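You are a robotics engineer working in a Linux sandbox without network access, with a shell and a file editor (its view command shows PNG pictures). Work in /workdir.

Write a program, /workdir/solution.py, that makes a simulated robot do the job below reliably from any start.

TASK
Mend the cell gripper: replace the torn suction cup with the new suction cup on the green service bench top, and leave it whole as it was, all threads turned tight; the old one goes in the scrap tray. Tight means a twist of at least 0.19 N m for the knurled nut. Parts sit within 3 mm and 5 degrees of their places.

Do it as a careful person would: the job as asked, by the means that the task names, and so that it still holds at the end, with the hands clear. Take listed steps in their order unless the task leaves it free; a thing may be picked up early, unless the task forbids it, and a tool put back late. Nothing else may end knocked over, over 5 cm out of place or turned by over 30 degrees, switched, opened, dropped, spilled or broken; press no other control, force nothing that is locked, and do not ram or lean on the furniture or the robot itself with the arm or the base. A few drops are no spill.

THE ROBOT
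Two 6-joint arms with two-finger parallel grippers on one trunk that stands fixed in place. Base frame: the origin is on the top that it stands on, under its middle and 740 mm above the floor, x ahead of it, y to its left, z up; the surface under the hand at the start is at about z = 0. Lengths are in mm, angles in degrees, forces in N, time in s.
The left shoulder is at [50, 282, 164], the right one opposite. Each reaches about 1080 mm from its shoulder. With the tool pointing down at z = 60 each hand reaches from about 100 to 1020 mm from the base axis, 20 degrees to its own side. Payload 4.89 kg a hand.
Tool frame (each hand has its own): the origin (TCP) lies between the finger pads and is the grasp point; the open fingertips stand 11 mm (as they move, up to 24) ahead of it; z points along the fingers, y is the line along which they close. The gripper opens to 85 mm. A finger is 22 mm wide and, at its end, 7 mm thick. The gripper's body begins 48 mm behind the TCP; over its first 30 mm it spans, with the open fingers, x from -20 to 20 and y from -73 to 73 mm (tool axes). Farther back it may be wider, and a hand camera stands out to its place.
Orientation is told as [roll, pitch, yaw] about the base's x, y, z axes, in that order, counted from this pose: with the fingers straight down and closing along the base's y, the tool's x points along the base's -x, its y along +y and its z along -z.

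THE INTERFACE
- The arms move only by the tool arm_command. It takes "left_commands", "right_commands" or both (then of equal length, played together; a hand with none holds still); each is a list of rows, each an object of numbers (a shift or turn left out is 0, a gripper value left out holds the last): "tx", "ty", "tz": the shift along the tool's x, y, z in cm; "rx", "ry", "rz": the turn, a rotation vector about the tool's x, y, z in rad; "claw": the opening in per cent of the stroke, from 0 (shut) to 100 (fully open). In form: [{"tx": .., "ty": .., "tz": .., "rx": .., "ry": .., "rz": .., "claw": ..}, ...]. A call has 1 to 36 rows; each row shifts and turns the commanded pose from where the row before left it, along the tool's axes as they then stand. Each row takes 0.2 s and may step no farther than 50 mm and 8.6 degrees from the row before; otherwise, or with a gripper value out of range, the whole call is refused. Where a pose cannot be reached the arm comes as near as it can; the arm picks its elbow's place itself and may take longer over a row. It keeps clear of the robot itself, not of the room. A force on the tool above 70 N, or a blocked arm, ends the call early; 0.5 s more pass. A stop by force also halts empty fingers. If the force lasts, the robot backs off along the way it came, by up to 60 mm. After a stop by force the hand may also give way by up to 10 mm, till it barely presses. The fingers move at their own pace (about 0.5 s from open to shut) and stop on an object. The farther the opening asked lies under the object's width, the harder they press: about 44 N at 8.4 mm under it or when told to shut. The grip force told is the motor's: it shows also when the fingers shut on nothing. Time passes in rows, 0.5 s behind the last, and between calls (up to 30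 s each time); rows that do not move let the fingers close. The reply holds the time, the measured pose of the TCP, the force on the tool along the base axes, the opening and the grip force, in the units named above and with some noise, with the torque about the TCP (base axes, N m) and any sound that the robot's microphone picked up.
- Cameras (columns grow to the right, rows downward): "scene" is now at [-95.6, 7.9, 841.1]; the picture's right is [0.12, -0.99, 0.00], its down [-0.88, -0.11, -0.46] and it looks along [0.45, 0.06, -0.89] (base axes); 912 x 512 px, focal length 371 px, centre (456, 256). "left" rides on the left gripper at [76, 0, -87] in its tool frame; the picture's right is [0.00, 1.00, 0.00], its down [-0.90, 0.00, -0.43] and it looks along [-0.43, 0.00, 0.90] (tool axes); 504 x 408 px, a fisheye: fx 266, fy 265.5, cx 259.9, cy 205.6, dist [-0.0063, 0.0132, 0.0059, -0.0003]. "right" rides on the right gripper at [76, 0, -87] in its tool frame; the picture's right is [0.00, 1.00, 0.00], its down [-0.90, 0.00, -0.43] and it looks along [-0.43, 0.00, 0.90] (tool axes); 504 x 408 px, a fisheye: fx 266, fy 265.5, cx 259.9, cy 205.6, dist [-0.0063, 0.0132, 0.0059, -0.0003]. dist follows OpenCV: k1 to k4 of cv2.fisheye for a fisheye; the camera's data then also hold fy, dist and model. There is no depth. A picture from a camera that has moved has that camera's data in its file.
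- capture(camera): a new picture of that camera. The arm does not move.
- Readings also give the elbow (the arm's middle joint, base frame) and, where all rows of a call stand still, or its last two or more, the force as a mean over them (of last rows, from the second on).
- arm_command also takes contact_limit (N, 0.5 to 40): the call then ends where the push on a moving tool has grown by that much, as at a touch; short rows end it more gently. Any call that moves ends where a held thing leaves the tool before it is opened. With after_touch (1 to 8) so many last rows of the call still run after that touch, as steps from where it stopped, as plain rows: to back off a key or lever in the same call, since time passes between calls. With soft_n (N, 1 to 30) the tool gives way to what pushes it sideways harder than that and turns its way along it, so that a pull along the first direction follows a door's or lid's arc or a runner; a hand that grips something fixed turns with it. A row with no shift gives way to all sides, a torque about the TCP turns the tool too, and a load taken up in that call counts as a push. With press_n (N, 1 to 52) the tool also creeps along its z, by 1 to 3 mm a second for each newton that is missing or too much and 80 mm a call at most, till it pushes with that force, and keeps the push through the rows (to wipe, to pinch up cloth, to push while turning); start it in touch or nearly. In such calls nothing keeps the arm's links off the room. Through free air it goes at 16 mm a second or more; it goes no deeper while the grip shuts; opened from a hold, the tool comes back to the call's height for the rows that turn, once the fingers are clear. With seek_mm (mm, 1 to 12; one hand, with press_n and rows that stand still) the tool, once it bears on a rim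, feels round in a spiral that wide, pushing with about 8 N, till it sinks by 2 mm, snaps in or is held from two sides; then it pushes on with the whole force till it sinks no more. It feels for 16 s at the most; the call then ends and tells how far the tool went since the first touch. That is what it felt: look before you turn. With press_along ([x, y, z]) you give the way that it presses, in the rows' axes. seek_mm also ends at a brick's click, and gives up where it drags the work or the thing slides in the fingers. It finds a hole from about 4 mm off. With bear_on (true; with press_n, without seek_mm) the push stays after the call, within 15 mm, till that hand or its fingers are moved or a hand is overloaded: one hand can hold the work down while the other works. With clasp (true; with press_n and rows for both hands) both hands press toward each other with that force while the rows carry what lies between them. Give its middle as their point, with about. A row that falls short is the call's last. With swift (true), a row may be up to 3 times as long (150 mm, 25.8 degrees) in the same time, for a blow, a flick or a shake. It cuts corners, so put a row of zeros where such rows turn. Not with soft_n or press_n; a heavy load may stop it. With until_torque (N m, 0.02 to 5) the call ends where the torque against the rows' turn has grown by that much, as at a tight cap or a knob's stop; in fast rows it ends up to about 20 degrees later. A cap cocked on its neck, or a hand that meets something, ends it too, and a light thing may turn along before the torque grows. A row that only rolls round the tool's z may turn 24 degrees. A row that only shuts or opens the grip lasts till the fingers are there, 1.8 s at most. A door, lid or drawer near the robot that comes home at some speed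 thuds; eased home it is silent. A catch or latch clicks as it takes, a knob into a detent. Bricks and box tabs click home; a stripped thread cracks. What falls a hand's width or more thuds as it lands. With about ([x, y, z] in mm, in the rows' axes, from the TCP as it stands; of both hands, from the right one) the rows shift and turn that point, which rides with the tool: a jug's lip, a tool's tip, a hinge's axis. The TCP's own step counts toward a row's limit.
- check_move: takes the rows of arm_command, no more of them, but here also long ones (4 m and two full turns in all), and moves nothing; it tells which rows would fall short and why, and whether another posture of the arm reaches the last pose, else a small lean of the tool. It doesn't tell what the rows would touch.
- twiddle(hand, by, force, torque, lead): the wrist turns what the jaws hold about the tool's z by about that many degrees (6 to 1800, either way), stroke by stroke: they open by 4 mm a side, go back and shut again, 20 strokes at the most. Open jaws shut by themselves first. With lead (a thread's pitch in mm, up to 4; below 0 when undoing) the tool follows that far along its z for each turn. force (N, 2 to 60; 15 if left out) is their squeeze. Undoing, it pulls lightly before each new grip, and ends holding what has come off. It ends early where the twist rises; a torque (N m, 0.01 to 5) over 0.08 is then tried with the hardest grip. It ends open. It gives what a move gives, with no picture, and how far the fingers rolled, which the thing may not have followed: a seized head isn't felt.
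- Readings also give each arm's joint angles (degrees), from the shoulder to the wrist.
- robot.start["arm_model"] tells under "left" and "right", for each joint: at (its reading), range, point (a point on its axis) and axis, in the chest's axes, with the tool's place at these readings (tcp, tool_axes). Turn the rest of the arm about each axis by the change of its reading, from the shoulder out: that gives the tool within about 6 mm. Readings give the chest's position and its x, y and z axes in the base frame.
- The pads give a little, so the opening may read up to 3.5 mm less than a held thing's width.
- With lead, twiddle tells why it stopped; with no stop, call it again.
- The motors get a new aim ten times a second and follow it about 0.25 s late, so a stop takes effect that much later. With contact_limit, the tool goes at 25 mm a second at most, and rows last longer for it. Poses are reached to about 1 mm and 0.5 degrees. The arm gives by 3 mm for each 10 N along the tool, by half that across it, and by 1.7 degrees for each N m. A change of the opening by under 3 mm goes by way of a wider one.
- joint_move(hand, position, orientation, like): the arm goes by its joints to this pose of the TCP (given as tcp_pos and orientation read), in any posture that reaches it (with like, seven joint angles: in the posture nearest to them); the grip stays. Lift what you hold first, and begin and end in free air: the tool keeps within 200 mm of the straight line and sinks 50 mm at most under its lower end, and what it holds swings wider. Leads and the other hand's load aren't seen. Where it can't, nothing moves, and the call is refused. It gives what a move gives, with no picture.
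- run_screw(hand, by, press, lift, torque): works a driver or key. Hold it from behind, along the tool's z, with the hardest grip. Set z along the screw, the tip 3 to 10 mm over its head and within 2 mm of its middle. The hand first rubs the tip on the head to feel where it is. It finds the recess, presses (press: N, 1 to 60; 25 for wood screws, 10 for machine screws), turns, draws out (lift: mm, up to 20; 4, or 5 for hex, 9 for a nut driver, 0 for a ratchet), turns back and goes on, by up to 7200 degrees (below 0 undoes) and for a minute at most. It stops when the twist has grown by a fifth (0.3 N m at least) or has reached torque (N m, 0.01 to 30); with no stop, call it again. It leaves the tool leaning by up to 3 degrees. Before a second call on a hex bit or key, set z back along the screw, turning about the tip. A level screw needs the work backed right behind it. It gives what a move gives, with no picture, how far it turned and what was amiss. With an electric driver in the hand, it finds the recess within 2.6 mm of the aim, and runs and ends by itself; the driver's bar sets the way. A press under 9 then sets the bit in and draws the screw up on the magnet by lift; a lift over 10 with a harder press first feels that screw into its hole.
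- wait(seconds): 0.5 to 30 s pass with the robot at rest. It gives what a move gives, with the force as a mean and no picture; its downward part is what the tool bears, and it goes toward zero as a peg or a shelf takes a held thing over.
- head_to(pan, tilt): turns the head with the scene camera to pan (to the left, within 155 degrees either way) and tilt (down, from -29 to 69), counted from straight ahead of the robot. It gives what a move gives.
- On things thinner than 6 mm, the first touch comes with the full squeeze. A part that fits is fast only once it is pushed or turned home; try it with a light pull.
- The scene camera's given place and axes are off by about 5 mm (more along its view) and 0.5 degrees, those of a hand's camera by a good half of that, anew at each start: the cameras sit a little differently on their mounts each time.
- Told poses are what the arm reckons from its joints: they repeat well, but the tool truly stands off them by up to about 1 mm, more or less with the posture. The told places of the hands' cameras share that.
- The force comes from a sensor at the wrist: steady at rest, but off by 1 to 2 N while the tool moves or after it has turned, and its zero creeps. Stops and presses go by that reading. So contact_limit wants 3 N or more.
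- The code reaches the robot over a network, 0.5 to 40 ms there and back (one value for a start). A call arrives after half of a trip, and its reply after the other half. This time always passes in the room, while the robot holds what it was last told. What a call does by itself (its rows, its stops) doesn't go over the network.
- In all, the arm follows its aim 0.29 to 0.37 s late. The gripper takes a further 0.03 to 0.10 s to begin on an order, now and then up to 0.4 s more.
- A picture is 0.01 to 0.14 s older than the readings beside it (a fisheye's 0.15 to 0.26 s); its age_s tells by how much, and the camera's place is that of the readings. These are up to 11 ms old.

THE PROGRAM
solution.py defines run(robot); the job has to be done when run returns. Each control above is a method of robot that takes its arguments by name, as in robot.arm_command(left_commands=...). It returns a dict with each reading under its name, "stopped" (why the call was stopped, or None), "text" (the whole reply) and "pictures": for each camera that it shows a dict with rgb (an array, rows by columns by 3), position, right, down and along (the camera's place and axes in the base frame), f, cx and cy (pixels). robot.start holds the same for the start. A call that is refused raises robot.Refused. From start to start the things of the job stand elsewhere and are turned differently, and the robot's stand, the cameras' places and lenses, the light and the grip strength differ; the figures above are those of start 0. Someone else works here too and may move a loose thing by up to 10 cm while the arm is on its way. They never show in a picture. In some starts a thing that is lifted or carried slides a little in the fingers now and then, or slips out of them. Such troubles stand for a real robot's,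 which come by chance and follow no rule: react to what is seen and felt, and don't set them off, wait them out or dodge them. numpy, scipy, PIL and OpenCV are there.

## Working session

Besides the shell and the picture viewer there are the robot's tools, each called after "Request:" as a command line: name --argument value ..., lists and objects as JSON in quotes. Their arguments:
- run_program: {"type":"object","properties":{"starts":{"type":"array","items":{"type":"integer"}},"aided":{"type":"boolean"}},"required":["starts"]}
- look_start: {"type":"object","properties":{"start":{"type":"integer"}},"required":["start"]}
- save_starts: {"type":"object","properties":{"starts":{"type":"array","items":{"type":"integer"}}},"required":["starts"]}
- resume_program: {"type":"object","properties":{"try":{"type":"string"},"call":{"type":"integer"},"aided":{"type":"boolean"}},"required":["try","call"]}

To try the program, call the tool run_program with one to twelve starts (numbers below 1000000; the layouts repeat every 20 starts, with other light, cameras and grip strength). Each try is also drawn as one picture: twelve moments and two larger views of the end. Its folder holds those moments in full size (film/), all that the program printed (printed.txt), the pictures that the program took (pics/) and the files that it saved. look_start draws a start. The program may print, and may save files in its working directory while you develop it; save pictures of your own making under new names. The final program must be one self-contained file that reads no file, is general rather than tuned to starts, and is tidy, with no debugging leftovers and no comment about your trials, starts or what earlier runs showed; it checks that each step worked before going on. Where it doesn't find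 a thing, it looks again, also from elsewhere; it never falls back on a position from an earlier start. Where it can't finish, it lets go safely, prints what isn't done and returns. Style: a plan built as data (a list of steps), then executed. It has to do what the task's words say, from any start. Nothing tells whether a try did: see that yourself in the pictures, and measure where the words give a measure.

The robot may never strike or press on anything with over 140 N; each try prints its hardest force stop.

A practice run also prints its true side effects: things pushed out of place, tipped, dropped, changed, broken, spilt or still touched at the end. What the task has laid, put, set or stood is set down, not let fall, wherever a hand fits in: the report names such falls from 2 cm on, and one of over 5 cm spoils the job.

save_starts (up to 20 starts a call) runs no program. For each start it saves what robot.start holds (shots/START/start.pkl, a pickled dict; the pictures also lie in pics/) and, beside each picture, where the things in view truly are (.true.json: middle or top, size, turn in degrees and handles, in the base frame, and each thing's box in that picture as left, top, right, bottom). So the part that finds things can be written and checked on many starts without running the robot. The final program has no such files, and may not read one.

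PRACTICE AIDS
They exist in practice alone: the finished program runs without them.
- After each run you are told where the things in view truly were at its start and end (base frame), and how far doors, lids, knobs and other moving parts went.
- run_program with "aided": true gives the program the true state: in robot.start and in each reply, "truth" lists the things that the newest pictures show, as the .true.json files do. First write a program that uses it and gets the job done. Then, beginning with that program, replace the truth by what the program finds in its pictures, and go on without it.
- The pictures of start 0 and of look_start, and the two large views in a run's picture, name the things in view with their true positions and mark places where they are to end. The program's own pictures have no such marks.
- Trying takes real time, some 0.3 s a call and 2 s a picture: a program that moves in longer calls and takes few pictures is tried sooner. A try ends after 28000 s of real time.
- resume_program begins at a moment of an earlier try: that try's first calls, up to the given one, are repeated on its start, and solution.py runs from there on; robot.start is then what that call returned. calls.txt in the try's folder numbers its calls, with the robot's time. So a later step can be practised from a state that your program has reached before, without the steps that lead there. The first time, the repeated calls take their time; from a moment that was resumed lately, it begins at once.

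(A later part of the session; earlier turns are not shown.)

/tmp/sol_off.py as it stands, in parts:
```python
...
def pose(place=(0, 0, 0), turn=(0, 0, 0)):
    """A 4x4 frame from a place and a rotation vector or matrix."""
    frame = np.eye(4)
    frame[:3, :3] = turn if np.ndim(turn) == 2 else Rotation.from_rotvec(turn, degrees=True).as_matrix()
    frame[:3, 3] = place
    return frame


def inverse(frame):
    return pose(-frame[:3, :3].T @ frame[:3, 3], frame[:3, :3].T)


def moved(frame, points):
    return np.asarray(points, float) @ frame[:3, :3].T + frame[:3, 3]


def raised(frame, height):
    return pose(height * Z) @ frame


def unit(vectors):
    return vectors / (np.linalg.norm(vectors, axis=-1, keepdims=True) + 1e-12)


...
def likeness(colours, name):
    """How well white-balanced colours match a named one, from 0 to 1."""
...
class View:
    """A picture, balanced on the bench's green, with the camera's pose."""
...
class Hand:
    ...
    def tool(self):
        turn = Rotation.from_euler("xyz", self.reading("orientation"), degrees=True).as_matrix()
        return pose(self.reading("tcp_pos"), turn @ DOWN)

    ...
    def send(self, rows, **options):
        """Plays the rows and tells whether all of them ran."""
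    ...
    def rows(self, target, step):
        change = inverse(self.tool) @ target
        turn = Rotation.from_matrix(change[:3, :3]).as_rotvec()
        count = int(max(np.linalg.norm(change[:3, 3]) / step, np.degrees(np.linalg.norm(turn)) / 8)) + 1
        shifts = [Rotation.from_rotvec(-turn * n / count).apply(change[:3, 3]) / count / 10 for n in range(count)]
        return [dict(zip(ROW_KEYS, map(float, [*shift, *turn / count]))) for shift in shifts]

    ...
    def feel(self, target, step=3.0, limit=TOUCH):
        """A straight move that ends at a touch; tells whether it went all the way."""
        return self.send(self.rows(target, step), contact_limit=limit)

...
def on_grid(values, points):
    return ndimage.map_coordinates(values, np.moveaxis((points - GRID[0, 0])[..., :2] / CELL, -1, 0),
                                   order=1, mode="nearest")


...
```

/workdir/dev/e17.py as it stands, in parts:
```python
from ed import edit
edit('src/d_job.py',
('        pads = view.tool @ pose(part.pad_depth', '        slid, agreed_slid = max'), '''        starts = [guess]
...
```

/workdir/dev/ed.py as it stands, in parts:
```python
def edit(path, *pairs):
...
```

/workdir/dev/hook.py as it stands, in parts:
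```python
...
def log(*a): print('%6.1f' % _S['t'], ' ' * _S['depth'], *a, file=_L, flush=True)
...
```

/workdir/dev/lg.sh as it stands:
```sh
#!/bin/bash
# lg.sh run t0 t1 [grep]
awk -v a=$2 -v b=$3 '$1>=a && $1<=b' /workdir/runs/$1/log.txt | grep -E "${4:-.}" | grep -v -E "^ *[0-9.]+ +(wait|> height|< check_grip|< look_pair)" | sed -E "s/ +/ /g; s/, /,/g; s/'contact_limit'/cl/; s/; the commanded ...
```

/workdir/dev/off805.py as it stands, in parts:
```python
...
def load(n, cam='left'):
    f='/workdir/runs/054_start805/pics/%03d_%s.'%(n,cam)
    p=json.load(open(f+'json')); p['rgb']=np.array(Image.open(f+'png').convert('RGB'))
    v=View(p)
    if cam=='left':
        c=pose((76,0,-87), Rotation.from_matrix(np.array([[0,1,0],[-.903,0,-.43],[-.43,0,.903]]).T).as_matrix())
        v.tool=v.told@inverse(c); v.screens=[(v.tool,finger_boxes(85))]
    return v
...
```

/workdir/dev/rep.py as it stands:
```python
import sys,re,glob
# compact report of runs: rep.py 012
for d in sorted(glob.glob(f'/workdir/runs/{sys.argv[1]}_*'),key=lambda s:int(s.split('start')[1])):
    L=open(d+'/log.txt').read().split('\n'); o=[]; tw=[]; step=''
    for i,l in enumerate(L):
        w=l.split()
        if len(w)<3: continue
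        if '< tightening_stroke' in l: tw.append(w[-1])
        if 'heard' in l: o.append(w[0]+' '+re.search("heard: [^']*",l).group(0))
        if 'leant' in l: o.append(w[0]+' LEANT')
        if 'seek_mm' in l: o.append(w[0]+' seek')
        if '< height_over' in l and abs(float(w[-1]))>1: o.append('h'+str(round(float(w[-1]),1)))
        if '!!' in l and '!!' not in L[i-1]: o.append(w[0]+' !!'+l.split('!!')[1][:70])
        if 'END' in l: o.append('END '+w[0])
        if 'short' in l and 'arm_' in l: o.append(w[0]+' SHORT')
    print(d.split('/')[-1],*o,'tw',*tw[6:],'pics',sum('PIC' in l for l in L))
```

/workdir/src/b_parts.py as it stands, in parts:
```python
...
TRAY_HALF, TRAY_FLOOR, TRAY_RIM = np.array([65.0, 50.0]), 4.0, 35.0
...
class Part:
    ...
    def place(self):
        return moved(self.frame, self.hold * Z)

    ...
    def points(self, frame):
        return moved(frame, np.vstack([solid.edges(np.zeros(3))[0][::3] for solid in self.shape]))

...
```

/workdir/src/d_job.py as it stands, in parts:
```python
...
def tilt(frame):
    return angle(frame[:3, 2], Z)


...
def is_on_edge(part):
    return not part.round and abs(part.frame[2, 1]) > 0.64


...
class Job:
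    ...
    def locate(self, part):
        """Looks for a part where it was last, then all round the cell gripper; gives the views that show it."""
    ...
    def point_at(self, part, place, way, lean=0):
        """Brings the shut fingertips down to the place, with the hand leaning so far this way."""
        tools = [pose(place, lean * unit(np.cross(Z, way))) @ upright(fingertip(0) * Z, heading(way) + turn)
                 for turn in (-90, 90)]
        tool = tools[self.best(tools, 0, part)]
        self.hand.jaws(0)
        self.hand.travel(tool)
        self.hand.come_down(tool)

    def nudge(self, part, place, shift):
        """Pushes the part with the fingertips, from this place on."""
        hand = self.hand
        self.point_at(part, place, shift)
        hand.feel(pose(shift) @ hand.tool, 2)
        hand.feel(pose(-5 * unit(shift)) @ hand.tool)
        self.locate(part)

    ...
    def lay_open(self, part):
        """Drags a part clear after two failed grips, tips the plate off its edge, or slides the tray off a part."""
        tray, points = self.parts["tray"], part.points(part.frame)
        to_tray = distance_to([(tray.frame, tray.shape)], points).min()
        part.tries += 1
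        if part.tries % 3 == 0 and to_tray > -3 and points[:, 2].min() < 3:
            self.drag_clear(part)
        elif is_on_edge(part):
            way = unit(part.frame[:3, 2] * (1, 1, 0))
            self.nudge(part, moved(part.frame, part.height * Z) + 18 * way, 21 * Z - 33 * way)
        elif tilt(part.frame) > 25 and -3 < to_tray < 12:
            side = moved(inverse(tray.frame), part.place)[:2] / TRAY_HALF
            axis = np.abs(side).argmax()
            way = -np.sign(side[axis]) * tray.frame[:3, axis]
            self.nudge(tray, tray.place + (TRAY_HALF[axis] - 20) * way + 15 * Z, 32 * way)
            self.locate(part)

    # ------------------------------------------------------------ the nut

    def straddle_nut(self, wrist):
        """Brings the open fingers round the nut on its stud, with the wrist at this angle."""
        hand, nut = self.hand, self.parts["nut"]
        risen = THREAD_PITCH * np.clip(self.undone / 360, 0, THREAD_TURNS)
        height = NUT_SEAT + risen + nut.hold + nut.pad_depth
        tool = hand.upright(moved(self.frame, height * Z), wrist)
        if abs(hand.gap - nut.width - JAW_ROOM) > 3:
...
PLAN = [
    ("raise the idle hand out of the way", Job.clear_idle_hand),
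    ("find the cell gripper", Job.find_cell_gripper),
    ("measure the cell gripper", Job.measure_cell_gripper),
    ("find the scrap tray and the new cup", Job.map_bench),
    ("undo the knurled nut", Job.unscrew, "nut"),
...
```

```bash
cd /workdir && W=200 dev/lg.sh 057_start805 180 420 'nudge|drag|point_at|!!|PIC|swing_down|release|stopped|heard|GRIP|contact_limit|press_n' | sed -E 's/suct [^;]*; //; s/; knur.*//' | head -90
```

```text
 191.3 PIC v001 reta [677,34,16] t90 y-103.0
 193.4 PIC v002 reta [677,34,16] t90 y-103.0
 201.2 PIC v003 reta [677,34,16] t90 y-103.0
 203.3 PIC v004 reta [677,34,16] t90 y-103.0
 208.0 PIC v005 reta [677,34,16] t90 y-103.0
 210.1 PIC v006 reta [677,34,16] t90 y-103.0
 210.1 > nudge . plate [706. 26.5 19.4] [-32.2 7.3 21. ]
 210.1 > point_at . plate [706. 26.5 19.4] [-32.2 7.3 21. ]
 210.1 !! point_at Setback('there is no room for the hand')
 210.1 !! nudge Setback('there is no room for the hand')
 210.1 !! pick Setback('there is no room for the hand')
 210.1 !! set_aside Setback('there is no room for the hand')
 214.8 PIC v007 reta [677,34,16] t90 y-103.0
 216.9 PIC v008 reta [677,34,16] t90 y-103.0
 221.6 PIC v009 reta [677,34,16] t90 y-103.0
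 223.7 PIC v010 reta [677,34,16] t90 y-103.0
 223.7 > nudge . plate [706.2 26.7 19.9] [-32.2 7.3 21. ]
 223.7 > point_at . plate [706.2 26.7 19.9] [-32.2 7.3 21. ]
 223.7 !! point_at Setback('there is no room for the hand')
 223.7 !! nudge Setback('there is no room for the hand')
 223.7 !! pick Setback('there is no room for the hand')
 223.7 !! set_aside Setback('there is no room for the hand')
 228.4 PIC v011 reta [677,34,16] t90 y-103.0
 230.5 PIC v012 reta [677,34,16] t90 y-103.0
 235.3 PIC v013 reta [677,34,16] t90 y-103.0
 237.4 PIC v014 reta [677,34,16] t90 y-103.0
 237.4 > drag_clear . plate
 237.4 > point_at . plate [656.4 30.7 47.1] [-1. 0. 0.] 35
 249.0 a 5 {cl: 10} [641.9,31.2,67.5] [35.2,0.1,-89.9] [0.1,0.2,0.0] [0.0,0.01,0.02] 0.0 35.1 
 251.5 a 9 {cl: 6.0} [668.8,30.8,66.6] [35.2,0.2,-89.9] [-0.5,0.3,-0.4] [-0.05,-0.1,-0.06] 0.0 34.2 
 254.0 a 20 {cl: 6.0} [668.6,30.4,53.8] [35.2,0.1,-89.9] [0.7,-0.4,1.2] [0.02,0.08,0.03] 0.0 34.4 ["stopped in row 10 : touch
 257.9 a 16 {'press_n': 4,'press_along': [-0.0017453283658982466,-0.5764314382133919,0.8171436537525918]} [588.4,30.5,53.9] [35.4,0.1,-89.9] [2.2,-0.2,2.8] [-0.03,-0.02,-0.01] 0.0 34.7 
 259.5 a 5 {cl: 15} [588.1,30.6,67.2] [35.2,0.2,-89.9] [-0.2,0.0,-0.2] [-0.01,0.01,-0.01] 0.0 34.5 
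 269.2 PIC v015 reta [599,34,16] t90 y-107.0
 271.3 PIC v016 reta [599,34,16] t90 y-107.0
 276.0 PIC v017 reta [599,34,16] t90 y-107.0
 278.1 PIC v018 reta [599,34,16] t90 y-107.0
 278.1 !! pick Setback('the plate lies so that it cannot be gripped')
 278.1 !! set_aside Setback('the plate lies so that it cannot be gripped')
 282.8 PIC v019 reta [599,34,16] t90 y-107.0
 285.8 PIC v020 reta [599,34,16] t90 y-107.0
 291.6 PIC v021 reta [599,34,16] t90 y-107.0
 293.7 PIC v022 reta [599,34,16] t90 y-107.0
 293.7 > nudge . plate [622.5 26.7 16. ] [-31.7 9.2 21. ]
 293.7 > point_at . plate [622.5 26.7 16. ] [-31.7 9.2 21. ]
 293.7 !! point_at Setback('there is no room for the hand')
 293.7 !! nudge Setback('there is no room for the hand')
 293.7 !! pick Setback('there is no room for the hand')
 293.7 !! set_aside Setback('there is no room for the hand')
 298.4 PIC v023 reta [599,34,16] t90 y-107.0
 300.5 PIC v024 reta [599,34,16] t90 y-107.0
 305.2 PIC v025 reta [599,34,16] t90 y-107.0
 307.3 PIC v026 reta [599,34,16] t90 y-107.0
 307.3 > nudge . plate [622.5 26.5 16. ] [-31.7 9.2 21. ]
 307.3 > point_at . plate [622.5 26.5 16. ] [-31.7 9.2 21. ]
 307.3 !! point_at Setback('there is no room for the hand')
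 307.3 !! nudge Setback('there is no room for the hand')
 307.3 !! pick Setback('there is no room for the hand')
 307.3 !! set_aside Setback('there is no room for the hand')
 312.0 PIC v027 reta [599,34,16] t90 y-107.0
 315.0 PIC v028 reta [599,34,16] t90 y-107.0
 320.6 PIC v029 reta [599,34,16] t90 y-107.0
 322.7 PIC v030 reta [599,34,16] t90 y-107.0
 322.7 > drag_clear . plate
 322.7 > point_at . plate [582.8 15. 50.9] [-0.5 -0.9 0. ] 35
 335.1 a 5 {cl: 10} [575.6,2.2,71.2] [35.1,0.1,-30.3] [-0.1,-0.2,0.4] [0.0,0.0,0.0] 0.0 33.0 
 337.6 a 9 {cl: 6.0} [589.0,25.1,71.2] [35.1,0.1,-30.3] [-0.2,-0.1,-0.5] [0.01,-0.02,-0.01] 0.0 33.4 
 340.5 a 22 {cl: 6.0} [589.2,25.1,53.8] [35.1,0.1,-30.3] [0.0,0.3,0.9] [-0.08,-0.01,0.0] 0.0 33.4 ["stopped in row 12 : touch
 344.4 a 16 {'press_n': 4,'press_along': [-0.0017453283658983298,-0.5750043762604199,0.8181484713120599]} [549.0,-43.8,53.9] [35.3,-0.1,-30.4] [1.8,2.1,5.7] [0.05,-0.07,-0.03] 0.0 33.6 
 346.2 a 6 {cl: 15} [548.3,-44.2,66.5] [34.8,0.0,-30.4] [0.1,-0.1,-0.4] [0.02,-0.04,0.02] 0.0 33.3 
 356.0 PIC v031 reta [560,-34,16] t90 y-107.0
 358.1 PIC v032 reta [560,-34,16] t90 y-107.0
 362.6 PIC v033 reta [560,-34,16] t90 y-107.0
 364.9 PIC v034 reta [560,-34,16] t90 y-107.0
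 364.9 !! pick Setback('the plate lies so that it cannot be gripped')
 364.9 !! set_aside Setback('the plate lies so that it cannot be gripped')
 369.5 PIC v035 reta [560,-34,16] t90 y-107.0
 371.6 PIC v036 reta [560,-34,16] t90 y-107.0
 376.3 PIC v037 reta [560,-34,16] t90 y-107.0
 378.4 PIC v038 reta [560,-34,16] t90 y-107.0
 378.4 > nudge . plate [583.1 -41.3 16.1] [-31.7 9.1 21. ]
 378.4 > point_at . plate [583.1 -41.3 16.1] [-31.7 9.1 21. ]
 390.2 a 7 {cl: 10} [583.1,-41.8,39.5] [-0.2,-0.3,-106.2] [0.1,0.4,-0.1] [-0.06,0.01,0.01] 0.0 35.0 
 394.9 a 20 {cl: 6.0} [550.5,-32.3,59.7] [-0.2,-0.3,-106.2] [0.3,-0.4,-0.6] [0.07,0.02,-0.02] 0.0 34.6 
 395.9 a 2 {cl: 6.0} [553.7,-33.4,57.4] [-0.2,-0.3,-106.2] [-0.8,0.2,0.5] [-0.03,-0.09,0.0] 0.0 34.7 
 402.9 PIC v039 reta [539,-28,10] t0 y-107.0
 405.0 PIC v040 reta [539,-28,10] t0 y-107.0
 416.8 a 5 {cl: 10} [537.9,-28.8,64.9] [-0.1,-0.1,-106.1] [0.1,0.3,-0.2] [-0.06,-0.02,-0.01] 43.9 0.1 
 417.9 PIC v041 reta [539,-28,10] t0 y-107.0
 420.0 a 7 {cl: 6.0} [538.5,-29.4,35.1] [-0.2,-0.1,-106.6] [-0.2,0.5,0.1] [-0.07,-0.02,0.01] 43.9 0.0 
```

```bash
cd /workdir && python3 - <<'E'
import sys; sys.path.insert(0,'dev')
from ed import edit
edit('src/d_job.py',
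'''                 for turn in (-90, 90)]
''', '''                 for turn in range(0, 360, 90)]
''',
('        elif is_on_edge(part):\n            way', '    # ------------------------------------------------------------ the nut'),
'''        elif tilt(part.frame) > 25 and -3 < to_tray < 12 and not is_on_edge(part):
            side = moved(inverse(tray.frame), part.place)[:2] / TRAY_HALF
            axis = np.abs(side).argmax()
            way = -np.sign(side[axis]) * tray.frame[:3, axis]
            self.nudge(tray, tray.place + (TRAY_HALF[axis] - 22) * way + 15 * Z, 32 * way)
            self.locate(part)
        if is_on_edge(part):
            way = unit(part.frame[:3, 2] * (1, 1, 0))
            self.nudge(part, moved(part.frame, part.height * Z) + 19 * way, 21 * Z - 33 * way)

''',
'"""Drags a part clear after two failed grips, tips the plate off its edge, or slides the tray off a part."""',
'"""Drags a part clear after two failed grips, or slides the tray off it; tips the plate off its edge."""')
E
cat > dev/shove.py <<'E'


# dev: shove set-aside parts to the wall
def _shove(j):
    hand = j.hand
    xs = np.arange(450, 850.); wall = xs[np.argmax(on_grid(j.bench.to_edge, np.c_[xs, 0 * xs, 0 * xs]) < -18)]
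    for name in ('plate', 'nut', 'new cup'):
        part = j.parts[name]
        if part.place[0] < j.frame[0, 3] + 60: continue
        try:
            j.locate(part); pts = part.points(part.frame); top = np.append(pts[:, :2].mean(0), pts[:, 2].max())
            j.point_at(part, top + 7 * X + 12 * Z, -X, 35)
            hand.feel(raised(hand.tool, -25), 2)
            far = wall - pts[:, 0].max() - 6; log('!! SHOVE', name, far, wall)
            hand.send(hand.rows(pose(far * X) @ hand.tool, 7), press_n=4, press_along=(-hand.tool[2, :3]).tolist())
            hand.feel(raised(hand.tool, 15), limit=15); hand.feel(pose(-60 * X + 30 * Z) @ hand.tool, 10, limit=15)
        except Setback as e: log('!! shove failed', e)
PLAN.insert(7, ('shove', _shove))
E
dev/mk.sh dev/shove.py
```

```text
1594 solution.py
```

Request:
run_program --starts '[901,903,905,909,902,907]' --aided true

```text
start 901: the program ran to its end; ended at 815 s after 564 calls; force stops 0; side effects: none; picture: runs/058_start901/film.png
truly, at the start (base frame, mm): suction cup middle [318.0, 9.0, 90.0], turned -90.0 degrees; suction cup middle [318.0, 30.0, 90.0], turned -90.0 degrees; suction cup middle [419.0, 74.0, 26.0], turned 137.0 degrees; suction cup middle [318.0, -87.0, 90.0], turned -90.0 degrees; retaining plate middle [318.0, -29.0, 98.0], turned -90.0 degrees; knurled nut middle [318.0, -29.0, 115.0], turned -90.0 degrees; torn suction cup middle [318.0, -67.0, 90.0], turned -90.0 degrees; grip scrap top [358.0, -178.0, 4.0], turned 106.0 degrees
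truly, at the end (base frame, mm): suction cup middle [318.0, 9.0, 90.0], turned -90.0 degrees; suction cup middle [318.0, 29.0, 90.0], turned -90.0 degrees; suction cup middle [318.0, -68.0, 90.0], turned -174.0 degrees; suction cup middle [318.0, -88.0, 90.0], turned -90.0 degrees; retaining plate middle [318.0, -29.0, 98.0], turned -90.0 degrees; knurled nut middle [318.0, -29.0, 115.0], turned -102.0 degrees; torn suction cup middle [359.0, -179.0, 30.0], turned -105.0 degrees; grip scrap top [358.0, -178.0, 4.0], turned 106.0 degrees; scrap tray middle [358.0, -178.0, 18.0], turned 106.0 degrees
The nut is tight at 0.28 N m.
The cell gripper is mended.

start 903: the program ran to its end; ended at 847 s after 578 calls; force stops 0; side effects: none; picture: runs/058_start903/film.png
truly, at the start (base frame, mm): suction cup middle [318.0, 59.0, 90.0], turned -90.0 degrees; suction cup middle [318.0, 80.0, 90.0], turned -90.0 degrees; suction cup middle [448.0, 38.0, 26.0], turned 108.0 degrees; suction cup middle [318.0, -37.0, 90.0], turned -90.0 degrees; retaining plate middle [318.0, 21.0, 98.0], turned -90.0 degrees; knurled nut middle [318.0, 21.0, 115.0], turned -90.0 degrees; torn suction cup middle [318.0, -17.0, 90.0], turned -90.0 degrees; grip scrap top [318.0, -169.0, 4.0], turned -90.0 degrees; scrap tray middle [318.0, -169.0, 18.0], turned -90.0 degrees
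truly, at the end (base frame, mm): suction cup middle [318.0, 59.0, 90.0], turned -90.0 degrees; suction cup middle [318.0, 80.0, 90.0], turned -90.0 degrees; suction cup middle [318.0, -18.0, 90.0], turned 169.0 degrees; suction cup middle [318.0, -38.0, 90.0], turned -90.0 degrees; retaining plate middle [319.0, 21.0, 98.0], turned -90.0 degrees; knurled nut middle [318.0, 21.0, 115.0], turned -119.0 degrees; torn suction cup middle [319.0, -170.0, 30.0], turned -100.0 degrees; grip scrap top [318.0, -169.0, 4.0], turned -90.0 degrees; scrap tray middle [318.0, -169.0, 18.0], turned -90.0 degrees
The nut is tight at 0.34 N m.
The cell gripper is mended.

start 905: the program ran to its end; ended at 1049 s after 976 calls; force stops 0; side effects: grip nut on the floor; picture: runs/058_start905/film.png
truly, at the start (base frame, mm): suction cup middle [368.0, 59.0, 90.0], turned -90.0 degrees; suction cup middle [368.0, 80.0, 90.0], turned -90.0 degrees; suction cup middle [218.0, 79.0, 26.0], turned -66.0 degrees; suction cup middle [368.0, -37.0, 90.0], turned -90.0 degrees; retaining plate middle [368.0, 21.0, 98.0], turned -90.0 degrees; knurled nut middle [368.0, 21.0, 115.0], turned -90.0 degrees; torn suction cup middle [368.0, -17.0, 90.0], turned -90.0 degrees; grip scrap top [317.0, -115.0, 4.0], turned 153.0 degrees; scrap tray middle [317.0, -115.0, 18.0], turned 153.0 degrees; battery cell middle [354.0, 511.0, 37.0], turned 107.0 degrees
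truly, at the end (base frame, mm): suction cup middle [368.0, 59.0, 90.0], turned -90.0 degrees; suction cup middle [368.0, 80.0, 90.0], turned -90.0 degrees; suction cup middle [216.0, 111.0, 9.0], turned 21.0 degrees; suction cup middle [368.0, -37.0, 90.0], turned -90.0 degrees; retaining plate middle [368.0, 21.0, 98.0], turned -90.0 degrees; torn suction cup middle [368.0, -17.0, 90.0], turned -90.0 degrees; grip scrap top [317.0, -115.0, 4.0], turned 153.0 degrees; scrap tray middle [317.0, -115.0, 18.0], turned 153.0 degrees
set the nut aside: the nut slipped out of the fingers
set the nut aside: the nut is nowhere to be seen
set the nut aside: the nut is nowhere to be seen
set the nut aside: the nut is nowhere to be seen
set the nut aside: the nut is nowhere to be seen
set the nut aside: the nut is nowhere to be seen
set the nut aside: the nut is nowhere to be seen
set the nut aside: the nut is nowhere to be seen
set the nut aside: the nut is nowhere to be seen
set the nut aside: the nut is nowhere to be seen
Not done: set the nut aside; set the retaining plate aside; shove; put the torn cup in the scrap tray; seat the new cup; put the retaining plate back; set the nut on its stud; turn the nut tight; check the finished work

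start 909: the program ran to its end; ended at 771 s after 540 calls; force stops 1, the hardest at 70 N; side effects: none; picture: runs/058_start909/film.png
truly, at the start (base frame, mm): suction cup middle [418.0, 59.0, 90.0], turned -90.0 degrees; suction cup middle [418.0, 80.0, 90.0], turned -90.0 degrees; suction cup middle [510.0, 65.0, 26.0], turned 90.0 degrees; suction cup middle [418.0, -37.0, 90.0], turned -90.0 degrees; retaining plate middle [418.0, 21.0, 98.0], turned -90.0 degrees; knurled nut middle [418.0, 21.0, 115.0], turned -90.0 degrees; torn suction cup middle [418.0, -17.0, 90.0], turned -90.0 degrees; grip scrap top [459.0, -123.0, 4.0], turned 96.0 degrees; scrap tray middle [459.0, -123.0, 18.0], turned 96.0 degrees
truly, at the end (base frame, mm): suction cup middle [418.0, 59.0, 90.0], turned -90.0 degrees; suction cup middle [418.0, 80.0, 90.0], turned -90.0 degrees; suction cup middle [418.0, -17.0, 90.0], turned 150.0 degrees; suction cup middle [418.0, -38.0, 90.0], turned -90.0 degrees; retaining plate middle [417.0, 22.0, 98.0], turned -90.0 degrees; knurled nut middle [418.0, 21.0, 115.0], turned -44.0 degrees; torn suction cup middle [460.0, -125.0, 30.0], turned -115.0 degrees; grip scrap top [459.0, -123.0, 4.0], turned 96.0 degrees; scrap tray middle [459.0, -123.0, 18.0], turned 96.0 degrees
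put the retaining plate back: the arm did not get to its aim
The nut is tight at 0.31 N m.
The cell gripper is mended.

start 902: the program ran to its end; ended at 864 s after 584 calls; force stops 0; side effects: none; picture: runs/058_start902/film.png
truly, at the start (base frame, mm): suction cup middle [268.0, 9.0, 90.0], turned -90.0 degrees; suction cup middle [268.0, 30.0, 90.0], turned -90.0 degrees; suction cup middle [306.0, 134.0, 26.0], turned 30.0 degrees; suction cup middle [268.0, -87.0, 90.0], turned -90.0 degrees; retaining plate middle [268.0, -29.0, 98.0], turned -90.0 degrees; knurled nut middle [268.0, -29.0, 115.0], turned -90.0 degrees; torn suction cup middle [268.0, -67.0, 90.0], turned -90.0 degrees; grip scrap top [267.0, -185.0, 4.0], turned 17.0 degrees
truly, at the end (base frame, mm): suction cup middle [268.0, 9.0, 90.0], turned -90.0 degrees; suction cup middle [268.0, 29.0, 90.0], turned -90.0 degrees; suction cup middle [268.0, -67.0, 90.0], turned -51.0 degrees; suction cup middle [268.0, -88.0, 90.0], turned -90.0 degrees; retaining plate middle [268.0, -29.0, 98.0], turned -89.0 degrees; knurled nut middle [268.0, -29.0, 115.0], turned -135.0 degrees; torn suction cup middle [269.0, -185.0, 30.0], turned -132.0 degrees; grip scrap top [267.0, -185.0, 4.0], turned 17.0 degrees; scrap tray middle [267.0, -185.0, 18.0], turned 17.0 degrees
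set the nut on its stud: the nut slipped out of the fingers
The nut is tight at 0.28 N m.
The cell gripper is mended.

start 907: the program ran to its end; ended at 1395 s after 1254 calls; force stops 0; side effects: none; picture: runs/058_start907/film.png
truly, at the start (base frame, mm): suction cup middle [268.0, 59.0, 90.0], turned -90.0 degrees; suction cup middle [268.0, 80.0, 90.0], turned -90.0 degrees; suction cup middle [184.0, 142.0, 26.0], turned -42.0 degrees; suction cup middle [268.0, -37.0, 90.0], turned -90.0 degrees; retaining plate middle [268.0, 21.0, 98.0], turned -90.0 degrees; knurled nut middle [268.0, 21.0, 115.0], turned -90.0 degrees; torn suction cup middle [268.0, -17.0, 90.0], turned -90.0 degrees; grip scrap top [268.0, -169.0, 4.0], turned -90.0 degrees
truly, at the end (base frame, mm): suction cup middle [268.0, 59.0, 90.0], turned -90.0 degrees; suction cup middle [268.0, 79.0, 90.0], turned -90.0 degrees; suction cup middle [268.0, -18.0, 90.0], turned -53.0 degrees; suction cup middle [268.0, -38.0, 90.0], turned -90.0 degrees; retaining plate middle [268.0, 21.0, 98.0], turned -90.0 degrees; knurled nut middle [578.0, -53.0, 8.0], turned -45.0 degrees; torn suction cup middle [267.0, -171.0, 30.0], turned -101.0 degrees; grip scrap top [268.0, -169.0, 4.0], turned -90.0 degrees; scrap tray middle [268.0, -169.0, 18.0], turned -90.0 degrees
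put the retaining plate back: the plate slipped out of the fingers
set the nut on its stud: the nut is nowhere to be seen
set the nut on its stud: the nut is nowhere to be seen
set the nut on its stud: the nut is nowhere to be seen
set the nut on its stud: the nut is nowhere to be seen
set the nut on its stud: the nut is nowhere to be seen
set the nut on its stud: the nut is nowhere to be seen
set the nut on its stud: the nut is nowhere to be seen
set the nut on its stud: the nut is nowhere to be seen
set the nut on its stud: the nut is nowhere to be seen
set the nut on its stud: the nut is nowhere to be seen
Not done: set the nut on its stud; turn the nut tight; check the finished work
```

```bash
cd /workdir; python3 dev/rep.py 058 | cut -c1-420; echo; W=200 dev/lg.sh 058_start905 135 166 | grep -v ' fit ' | head -40; T=$(grep -m1 'did not get' runs/058_start909/log.txt | awk '{print int($1)}'); echo; W=330 dev/lg.sh 058_start909 $((T-24)) $((T+12)) | grep -v ' fit '
```

```text
058_start901 206.0 !! SHOVE plate 155.36307587964063 658.0 242.3 !! SHOVE new cup 224.13706658859712 658.0 h4.5 h4.5 END 814.9 tw 0.05 0.28 pics 54
058_start902 h1.9 212.1 !! SHOVE plate 142.87492205686584 598.0 249.1 !! SHOVE nut 170.85704336605176 598.0 536.9 !! carry Setback('the nut slipped out of the fingers') h4.5 END 864.1 tw 0.0127 0.28 pics 56
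058_start903 208.8 !! SHOVE plate 179.82948886215559 658.0 246.1 !! SHOVE new cup 195.54531063688466 658.0 h-1.8 h16.3 481.6 seek h18.2 620.1 seek END 847.5 tw 0.0224 0.338 pics 56
058_start905 172.4 heard: thud 172.4 !! carry Setback('the nut slipped out of the fingers') 173.9 heard: thud, thud 263.8 !! locate Setback('the nut is nowhere to be seen') 353.3 !! locate Setback('the nut is nowhere to be seen') 442.2 !! locate Setback('the nut is nowhere to be seen') 553.4 !! locate Setback('the nut is nowhere to be seen') 666.0 !! locate Setback('the nut is nowhere to be seen') 756.1 !! locate Set
058_start907 214.7 !! SHOVE plate 144.30190991032464 598.0 249.9 !! SHOVE nut 171.7073232745011 598.0 409.4 !! carry Setback('the plate slipped out of the fingers') 552.2 !! locate Setback('the nut is nowhere to be seen') 637.7 !! locate Setback('the nut is nowhere to be seen') 725.7 !! locate Setback('the nut is nowhere to be seen') 813.2 !! locate Setback('the nut is nowhere to be seen') 921.9 !! locate Setback('th
058_start909 208.9 !! SHOVE plate 164.13926245774996 762.0 247.1 !! SHOVE new cup 237.35092535929084 762.0 390.8 !! look_pair Setback('the arm did not get to its aim') h34.9 502.4 seek END 771.2 tw 0.0273 0.31 pics 51

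 136.0 a 1 [367.4,21.1,139.8] [-0.2,0.1,103.0] [1.2,1.3,-11.7] [-0.25,0.15,-0.12] 38.4 0.0 
 139.3 a 13 [367.2,21.1,139.3] [0.3,-0.1,-177.2] [0.1,0.0,-0.4] [0.01,0.01,-0.02] 38.4 0.1 
 140.2 a 1 [367.3,21.0,139.4] [-0.1,0.2,-176.7] [-0.4,0.2,-0.4] [-0.02,-0.07,-0.01] 38.4 0.0 
 141.3 a 1 [367.2,20.9,139.5] [-0.1,0.2,-176.7] [-0.5,-0.4,0.2] [-0.01,-0.09,-0.04] 25.2 46.1 
 144.8 a 13 [368.0,21.9,140.4] [-0.2,-0.2,103.3] [2.9,3.6,-11.6] [-0.22,0.2,-0.14] 25.2 45.9 
 145.9 a 1 [367.3,20.9,140.3] [-0.2,-0.2,102.9] [1.4,0.7,-11.5] [-0.16,0.19,-0.12] 38.1 0.1 
 149.2 a 13 [367.2,20.8,140.0] [-0.1,0.2,-176.8] [-0.1,-0.1,-0.8] [0.02,0.0,0.0] 38.1 0.1 
 150.2 a 1 [368.0,21.7,139.9] [0.0,0.2,-176.7] [0.1,-0.3,-0.8] [0.05,0.01,0.0] 38.1 0.1 
 151.3 a 1 [367.9,21.1,140.3] [0.1,-0.3,-177.1] [-0.2,-0.8,-0.4] [0.07,-0.03,-0.03] 26.0 45.8 
 154.6 a 13 [368.2,21.4,141.1] [0.1,0.0,103.0] [4.1,-1.7,-11.7] [-0.16,0.19,-0.13] 26.0 46.0 
 155.7 a 1 [368.2,21.4,141.1] [0.1,0.0,103.1] [1.5,0.9,-11.7] [-0.21,0.2,-0.1] 38.9 0.0 
 158.9 a 12 [368.1,21.3,141.2] [-0.1,-0.1,-159.6] [-0.3,0.0,-0.5] [0.01,-0.04,-0.01] 38.9 0.0 
 159.8 a 1 [367.2,21.8,140.9] [-0.1,-0.1,-159.5] [0.0,-0.1,-0.2] [0.02,-0.01,-0.01] 38.9 0.0 
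 160.9 a 1 [367.2,20.8,141.6] [0.1,-0.1,-159.5] [2.3,-0.7,0.2] [-0.1,-0.09,-0.01] 25.2 45.8 
 163.8 a 11 [367.9,21.8,142.3] [-0.1,-0.2,85.5] [5.6,1.8,-11.1] [-0.22,0.09,-0.08] 25.2 45.7 
 165.6 a 5 {cl: 6.0} [367.7,21.8,145.9] [0.0,-0.2,85.7] [4.2,1.4,-2.2] [0.03,-0.09,-0.02] 25.2 45.6 

 367.1 a 3 [368.9,60.6,190.5] [0.2,0.2,179.1] [0.1,-0.2,-0.2] [0.03,-0.05,-0.03] 84.8 0.0 
 368.0 a 1 [369.2,60.4,190.6] [0.1,-0.4,179.6] [-0.6,-0.6,0.4] [0.1,-0.14,-0.03] 84.8 0.0 
 369.0 PIC v023 suct [418,-17,90] t0 y150.0; reta [734,-3,10] t0 y-90.0; knur [288,20,8] t0 y-47.0; torn [460,-125,30] t0 y-115.0; scra [459,-123,18] t0 y96.0
 370.1 a 2 [367.6,-19.6,189.5] [-0.6,0.2,179.1] [-0.6,0.8,-0.4] [-0.12,-0.14,-0.03] 84.8 0.1 
 371.1 PIC v024 suct [418,-17,90] t0 y150.0; reta [734,-3,10] t0 y-90.0; knur [288,20,8] t0 y-47.0; torn [460,-125,30] t0 y-115.0; scra [459,-123,18] t0 y96.0
 371.1 SAVED 233 seat plate
 371.1 > seat . plate
 371.1 > pick . plate
 371.1 > locate . plate
 371.1 > look_pair . [575.1 -4.5 13. ] 160 .
 372.7 a 4 [516.9,21.1,189.2] [0.1,-0.6,-165.0] [-0.2,0.6,0.2] [-0.11,-0.11,-0.02] 84.8 0.0 
 373.5 a 1 [516.2,21.3,159.8] [-0.2,0.4,-165.0] [-0.3,0.0,0.5] [-0.01,-0.1,-0.02] 84.8 0.1 
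 374.5 PIC v025 suct [418,-17,90] t0 y150.0; reta [734,-3,10] t0 y-90.0; knur [288,20,8] t0 y-47.0; torn [460,-125,30] t0 y-115.0; scra [459,-123,18] t0 y96.0
 375.8 a 2 [537.1,-56.2,159.9] [0.1,0.2,-165.0] [-0.6,0.4,0.2] [-0.07,-0.12,-0.03] 84.8 0.1 
 376.8 PIC v026 suct [418,-17,90] t0 y150.0; reta [734,-3,10] t0 y-90.0; knur [288,20,8] t0 y-47.0; torn [460,-125,30] t0 y-115.0; scra [459,-123,18] t0 y96.0
 376.8 > spot . plate [2]
 376.8 > look_pair . [575.1 -4.5 13. ] 160 .
 377.8 a 1 [537.1,-56.1,190.1] [0.1,0.2,-165.0] [-0.4,0.6,-0.6] [-0.07,-0.12,-0.03] 84.8 0.0 
 379.0 a 3 [537.1,-56.0,190.0] [0.0,0.2,-105.5] [-0.5,0.0,-0.5] [0.01,-0.06,-0.01] 84.8 0.0 
 379.9 a 1 [523.6,-42.7,190.8] [0.1,-0.4,-105.1] [-0.8,-0.4,-0.7] [0.06,-0.13,-0.01] 84.8 0.0 
 380.7 a 1 [523.3,-41.4,159.7] [0.0,0.2,-105.1] [-0.3,0.1,-0.4] [-0.02,-0.05,-0.01] 84.8 0.0 
 381.7 PIC v027 suct [418,-17,90] t0 y150.0; reta [734,-3,10] t0 y-90.0; knur [288,20,8] t0 y-47.0; torn [460,-125,30] t0 y-115.0; scra [459,-123,18] t0 y96.0
 382.8 a 2 [600.6,-63.3,159.0] [-0.1,0.2,-105.1] [-0.8,0.7,-0.5] [-0.11,-0.13,-0.02] 84.8 0.1 
 383.8 PIC v028 suct [418,-17,90] t0 y150.0; reta [734,-3,10] t0 y-90.0; knur [288,20,8] t0 y-47.0; torn [460,-125,30] t0 y-115.0; scra [459,-123,18] t0 y96.0
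 383.8 > spot . plate [2]
 383.8 < spot <[735.2 -6.9 0. ] tilt 0.0 yaw 89.4>
 383.8 > look_pair . [735.2 -6.9 13. ] 160 .
 385.6 a 1 [600.6,-63.2,190.3] [-0.1,0.1,-104.7] [-0.4,0.2,-0.9] [-0.03,-0.06,0.0] 84.8 0.0 
 386.6 a 2 [615.9,-50.4,189.4] [-0.2,0.0,-90.2] [-1.3,-0.8,-1.5] [0.12,-0.18,0.0] 84.8 0.0 
 387.5 a 1 [615.4,-50.2,160.6] [0.3,0.0,-89.7] [-0.5,-0.4,-0.3] [0.06,-0.07,0.01] 84.8 0.0 
 388.5 PIC v029 suct [418,-17,90] t0 y150.0; reta [734,-3,10] t0 y-90.0; knur [288,20,8] t0 y-47.0; torn [460,-125,30] t0 y-115.0; scra [459,-123,18] t0 y96.0
 389.7 a 2 [677.8,-50.7,160.6] [-0.4,0.3,-90.0] [-1.6,0.5,-0.8] [-0.05,-0.18,-0.01] 82.0 0.0 ['stopped in row 2 : the force on the tool passed its limit at 70 N (the readings are from after the stop)
 390.8 a 2 [615.1,-50.6,161.1] [0.2,-0.3,-89.9] [-0.6,-0.1,-1.4] [0.02,-0.06,-0.02] 82.0 0.1 
 390.8 !! look_pair Setback('the arm did not get to its aim')
 390.8 !! locate Setback('the arm did not get to its aim')
 390.8 !! pick Setback('the arm did not get to its aim')
 390.8 !! seat Setback('the arm did not get to its aim')
 390.8 SAVED 256 seat plate
 390.8 > seat . plate
 390.8 > pick . plate
 390.8 > locate . plate
 390.8 > look_pair . [735.2 -6.9 13. ] 160 .
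 391.7 a 1 [614.8,-50.5,190.2] [0.2,-0.3,-90.0] [-0.7,0.2,-1.3] [-0.03,-0.08,-0.02] 82.0 0.0 
 393.3 a 5 [615.1,-50.5,190.1] [0.1,0.1,172.7] [-0.5,0.1,-0.5] [-0.02,-0.12,-0.02] 82.0 0.0 
 394.6 a 3 [645.4,36.6,189.7] [0.3,0.1,-180.0] [-0.7,-0.3,0.1] [0.04,-0.17,-0.02] 82.0 0.1 
 395.4 a 1 [645.2,36.7,160.3] [-0.3,0.1,-180.0] [-0.3,0.4,0.7] [-0.06,-0.1,-0.03] 82.0 0.1 
 396.4 PIC v030 suct [418,-17,90] t0 y150.0; reta [734,-3,10] t0 y-90.0; knur [288,20,8] t0 y-47.0; torn [460,-125,30] t0 y-115.0; scra [459,-123,18] t0 y96.0
 397.5 a 2 [645.7,-44.1,159.9] [-0.4,0.0,-180.0] [0.2,0.0,-0.6] [-0.02,-0.03,-0.03] 82.0 0.0 
 398.5 PIC v031 suct [418,-17,90] t0 y150.0; reta [734,-3,10] t0 y-90.0; knur [288,20,8] t0 y-47.0; torn [460,-125,30] t0 y-115.0; scra [459,-123,18] t0 y96.0
 398.5 > spot . plate [2]
 398.5 < spot <[734. -5.6 -0. ] tilt 0.0 yaw 89.7>
 398.5 < locate [2]
 400.7 a 1 [645.6,-44.1,159.6] [-0.3,0.0,-180.0] [-0.2,-0.2,-0.1] [0.03,-0.07,-0.02] 40.4 0.0 
 401.6 a 1 [645.6,-44.0,189.6] [-0.2,0.0,-180.0] [-0.5,0.1,-0.4] [-0.03,-0.13,-0.05] 40.4 0.0 
```

```bash
cd /workdir && T=$(grep -m1 'SAVED.*start_nut' runs/058_start907/log.txt | awk '{print int($1)}'); W=200 dev/lg.sh 058_start907 $T $((T+75)) 'PIC|look_pair|spot|fit|SAVED' | sed -E 's/suct [^;]*; //; s/reta [^;]*; //; s/; torn.*//' | head -50
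```

```text
 468.8 PIC v035 knur [578,-53,8] t0 y-45.0
 468.8 fit 2 (3,3,3,2,2,2) (<[268.3 20.8 88.4] tilt 0.9 yaw 89.6>,0.886)
 468.8 SAVED 303 start_nut nut
 468.8 > look_pair . [407.5 -52.3 10. ] 160 .
 472.4 PIC v036 knur [578,-53,8] t0 y-45.0
 474.5 PIC v037 knur [578,-53,8] t0 y-45.0
 474.5 > spot . nut [2]
 474.5 fit 2 (6,6,8,12,12,8) (<[407.5 -52.3 -0. ] tilt 0.0 yaw 4.0>,0)
 474.5 fit 2 (6,6,8,12,12,8) (<[267.6 20.9 108. ] tilt 0.0 yaw 89.5>,0)
 474.5 fit 2 (6,6,8,12,12,8) (<[312.4 78.3 -9.1] tilt 29.5 yaw -2.6>,0.299)
 474.5 fit 2 (6,6,8,12,12,8) (<[313.5 82.4 -7.1] tilt 43.1 yaw -25.4>,0.347)
 474.5 fit 2 (6,6,8,12,12,8) (<[313.5 82. -9.5] tilt 42.7 yaw -34.5>,0.333)
 474.5 fit 2 (6,6,8,12,12,8) (<[316.5 89.7 10.5] tilt 81.7 yaw -31.6>,0.373)
 474.5 fit 2 (6,6,8,12,12,8) (<[306.2 96.9 6.1] tilt 95.3 yaw 23.5>,0.264)
 474.5 fit 2 (6,6,8,12,12,8) (<[302.3 82.1 7.5] tilt 178.8 yaw -0.2>,0.169)
 474.5 > look_pair . [407.5 -52.3 10. ] 160 .
 480.6 PIC v038 knur [578,-53,8] t0 y-45.0
 482.7 PIC v039 knur [578,-53,8] t0 y-45.0
 482.7 > spot . nut [2]
 482.7 fit 2 (6,6,8,12,12,8) (<[407.5 -52.3 -0. ] tilt 0.0 yaw 4.0>,0)
 482.7 fit 2 (6,6,8,12,12,8) (<[267.7 20. 107.3] tilt 1.5 yaw 89.5>,0.0417)
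 482.7 fit 2 (6,6,8,12,12,8) (<[300.8 75.1 0.4] tilt 47.5 yaw -7.0>,0.5)
 482.7 fit 2 (6,6,8,12,12,8) (<[300.4 74.8 1.2] tilt 52.0 yaw 145.5>,0.608)
 482.7 fit 2 (6,6,8,12,12,8) (<[300.5 74.8 1.4] tilt 50.6 yaw 131.0>,0.593)
 482.7 fit 2 (6,6,8,12,12,8) (<[299.9 74.7 1.1] tilt 54.1 yaw 143.2>,0.587)
 482.7 fit 2 (6,6,8,12,12,8) (<[305.2 100.7 8.8] tilt 90.2 yaw -1.4>,0.621)
 482.7 fit 2 (6,6,8,12,12,8) (<[306.7 89.2 13. ] tilt 130.3 yaw -8.3>,0.562)
 482.7 < spot <[305.2 100.7 8.8] tilt 90.2 yaw -1.4>
 482.7 > look_pair . [304.9 90.7 8.8] 160 .
 488.4 PIC v040 knur [578,-53,8] t0 y-45.0
 490.5 PIC v041 knur [578,-53,8] t0 y-45.0
 490.5 > spot . nut [2]
 490.5 fit 2 (6,6,8,12,12,8) (<[297.6 98.7 7.1] tilt 91.5 yaw -5.9>,0.0345)
 490.5 fit 2 (6,6,8,12,12,8) (<[264.6 19.9 109. ] tilt 6.8 yaw 89.7>,0.125)
 490.5 > look_pair . [157.6 20.9 0. ] 290 [315 360 405]
 496.9 PIC v042 knur [578,-53,8] t0 y-45.0
 499.0 PIC v043 knur [578,-53,8] t0 y-45.0
 499.0 > spot . nut [2]
 499.0 fit 2 (6,6,8,12,12,8) (<[305.2 100.7 8.8] tilt 90.2 yaw -1.4>,0)
 499.0 fit 2 (6,6,8,12,12,8) (<[266.1 28. 98.9] tilt 11.1 yaw 89.4>,0.215)
 499.0 > look_pair . [377.6 20.9 0. ] 290 [135 180 225]
 504.5 PIC v044 knur [578,-53,8] t0 y-45.0
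 506.6 PIC v045 knur [578,-53,8] t0 y-45.0
 506.6 > spot . nut [2]
 506.6 fit 2 (6,6,8,12,12,8) (<[407.5 -52.3 -0. ] tilt 0.0 yaw 4.0>,0)
 506.6 fit 2 (6,6,8,12,12,8) (<[270.2 14.3 103.3] tilt 4.7 yaw 89.5>,0.16)
 506.6 fit 2 (6,6,8,12,12,8) (<[ 556.5 -495.2 -2.7] tilt 10.6 yaw 4.6>,0.649)
 506.6 fit 2 (6,6,8,12,12,8) (<[ 550.5 -505.4 5.2] tilt 46.8 yaw 151.2>,0.899)
 506.6 fit 2 (6,6,8,12,12,8) (<[ 552.7 -505.6 4.7] tilt 44.2 yaw 162.1>,0.913)
 506.6 fit 2 (6,6,8,12,12,8) (<[ 565.3 -508.4 17.6] tilt 92.2 yaw -125.7>,0.5)
```

```bash
cd /workdir && cat src/[a-e]_*.py > /tmp/sol_off.py && python3 - <<'E'
import sys,pickle; sys.path.insert(0,'/tmp')
from sol_off import *
from PIL import Image
W=Image.new('RGB',(4*504,2*408))
for k,n in enumerate((36,37,44,45)):
    p=pickle.load(open('runs/058_start907/v%03d.pkl'%n,'rb')); v=View(p)
    W.paste(Image.fromarray(p['rgb']),(k*504,0))
    W.paste(Image.fromarray((255*likeness(cv2.GaussianBlur(v.image,(0,0),.7),'steel')).astype(np.uint8)).convert('RGB'),(k*504,408))
W.save('pics/m907.png')
E
W=200 dev/lg.sh 058_start905 165 182 | grep -v ' fit ' | head -20
```

```text
 165.6 a 5 {cl: 6.0} [367.7,21.8,145.9] [0.0,-0.2,85.7] [4.2,1.4,-2.2] [0.03,-0.09,-0.02] 25.2 45.6 
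 168.1 a 9 {cl: 10} [366.8,21.6,163.0] [-0.2,0.1,85.7] [0.0,0.2,-0.3] [-0.02,-0.01,-0.01] 25.2 46.0 
 168.1 SAVED 113 set_aside nut
 168.1 > set_aside . nut
 168.1 > stand_aside . nut
 168.1 > carry . nut . .
 169.7 a 2 [367.1,21.5,190.0] [-0.2,0.1,85.7] [0.1,0.1,-0.7] [-0.02,0.01,0.0] 25.2 45.8 
 172.4 a 8 [216.9,-3.3,190.7] [0.2,-0.2,65.3] [0.2,-0.1,1.1] [0.04,0.03,0.03] 0.0 36.9 ['heard: thud','stopped in row 8 : the held thing left the tool
 172.4 !! carry Setback('the nut slipped out of the fingers')
 172.4 !! stand_aside Setback('the nut slipped out of the fingers')
 172.4 !! set_aside Setback('the nut slipped out of the fingers')
 172.4 SAVED 115 set_aside nut
 172.4 > set_aside . nut
 172.4 > locate . nut
 172.4 > look_pair . [216.9 -3.3 10. ] 160 .
 173.9 a 1 [216.8,-3.4,190.6] [0.2,-0.2,65.3] [0.2,-0.2,0.9] [0.05,0.01,0.03] 85.1 0.0 ['heard: thud,thud']
 175.1 a 2 [268.1,35.2,190.4] [0.1,0.1,75.0] [-0.4,-0.2,0.7] [0.01,-0.08,0.01] 85.1 0.1 
 176.2 a 1 [269.2,34.6,159.4] [-0.1,0.0,75.0] [-0.3,0.3,1.2] [-0.05,-0.06,0.03] 85.1 0.1 
 177.2 PIC v018 suct [216,111,9] t96 y21.0; reta [368,21,98] t0 y-90.0; knur [-902,-98,-727] t90 y41.0; torn [368,-17,90] t0 y-90.0; scra [317,-115,18] t0 y153.0
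 178.4 a 2 [190.7,55.1,160.4] [0.0,-0.1,75.1] [0.3,-0.5,0.5] [0.08,0.04,0.02] 85.1 0.0 
```

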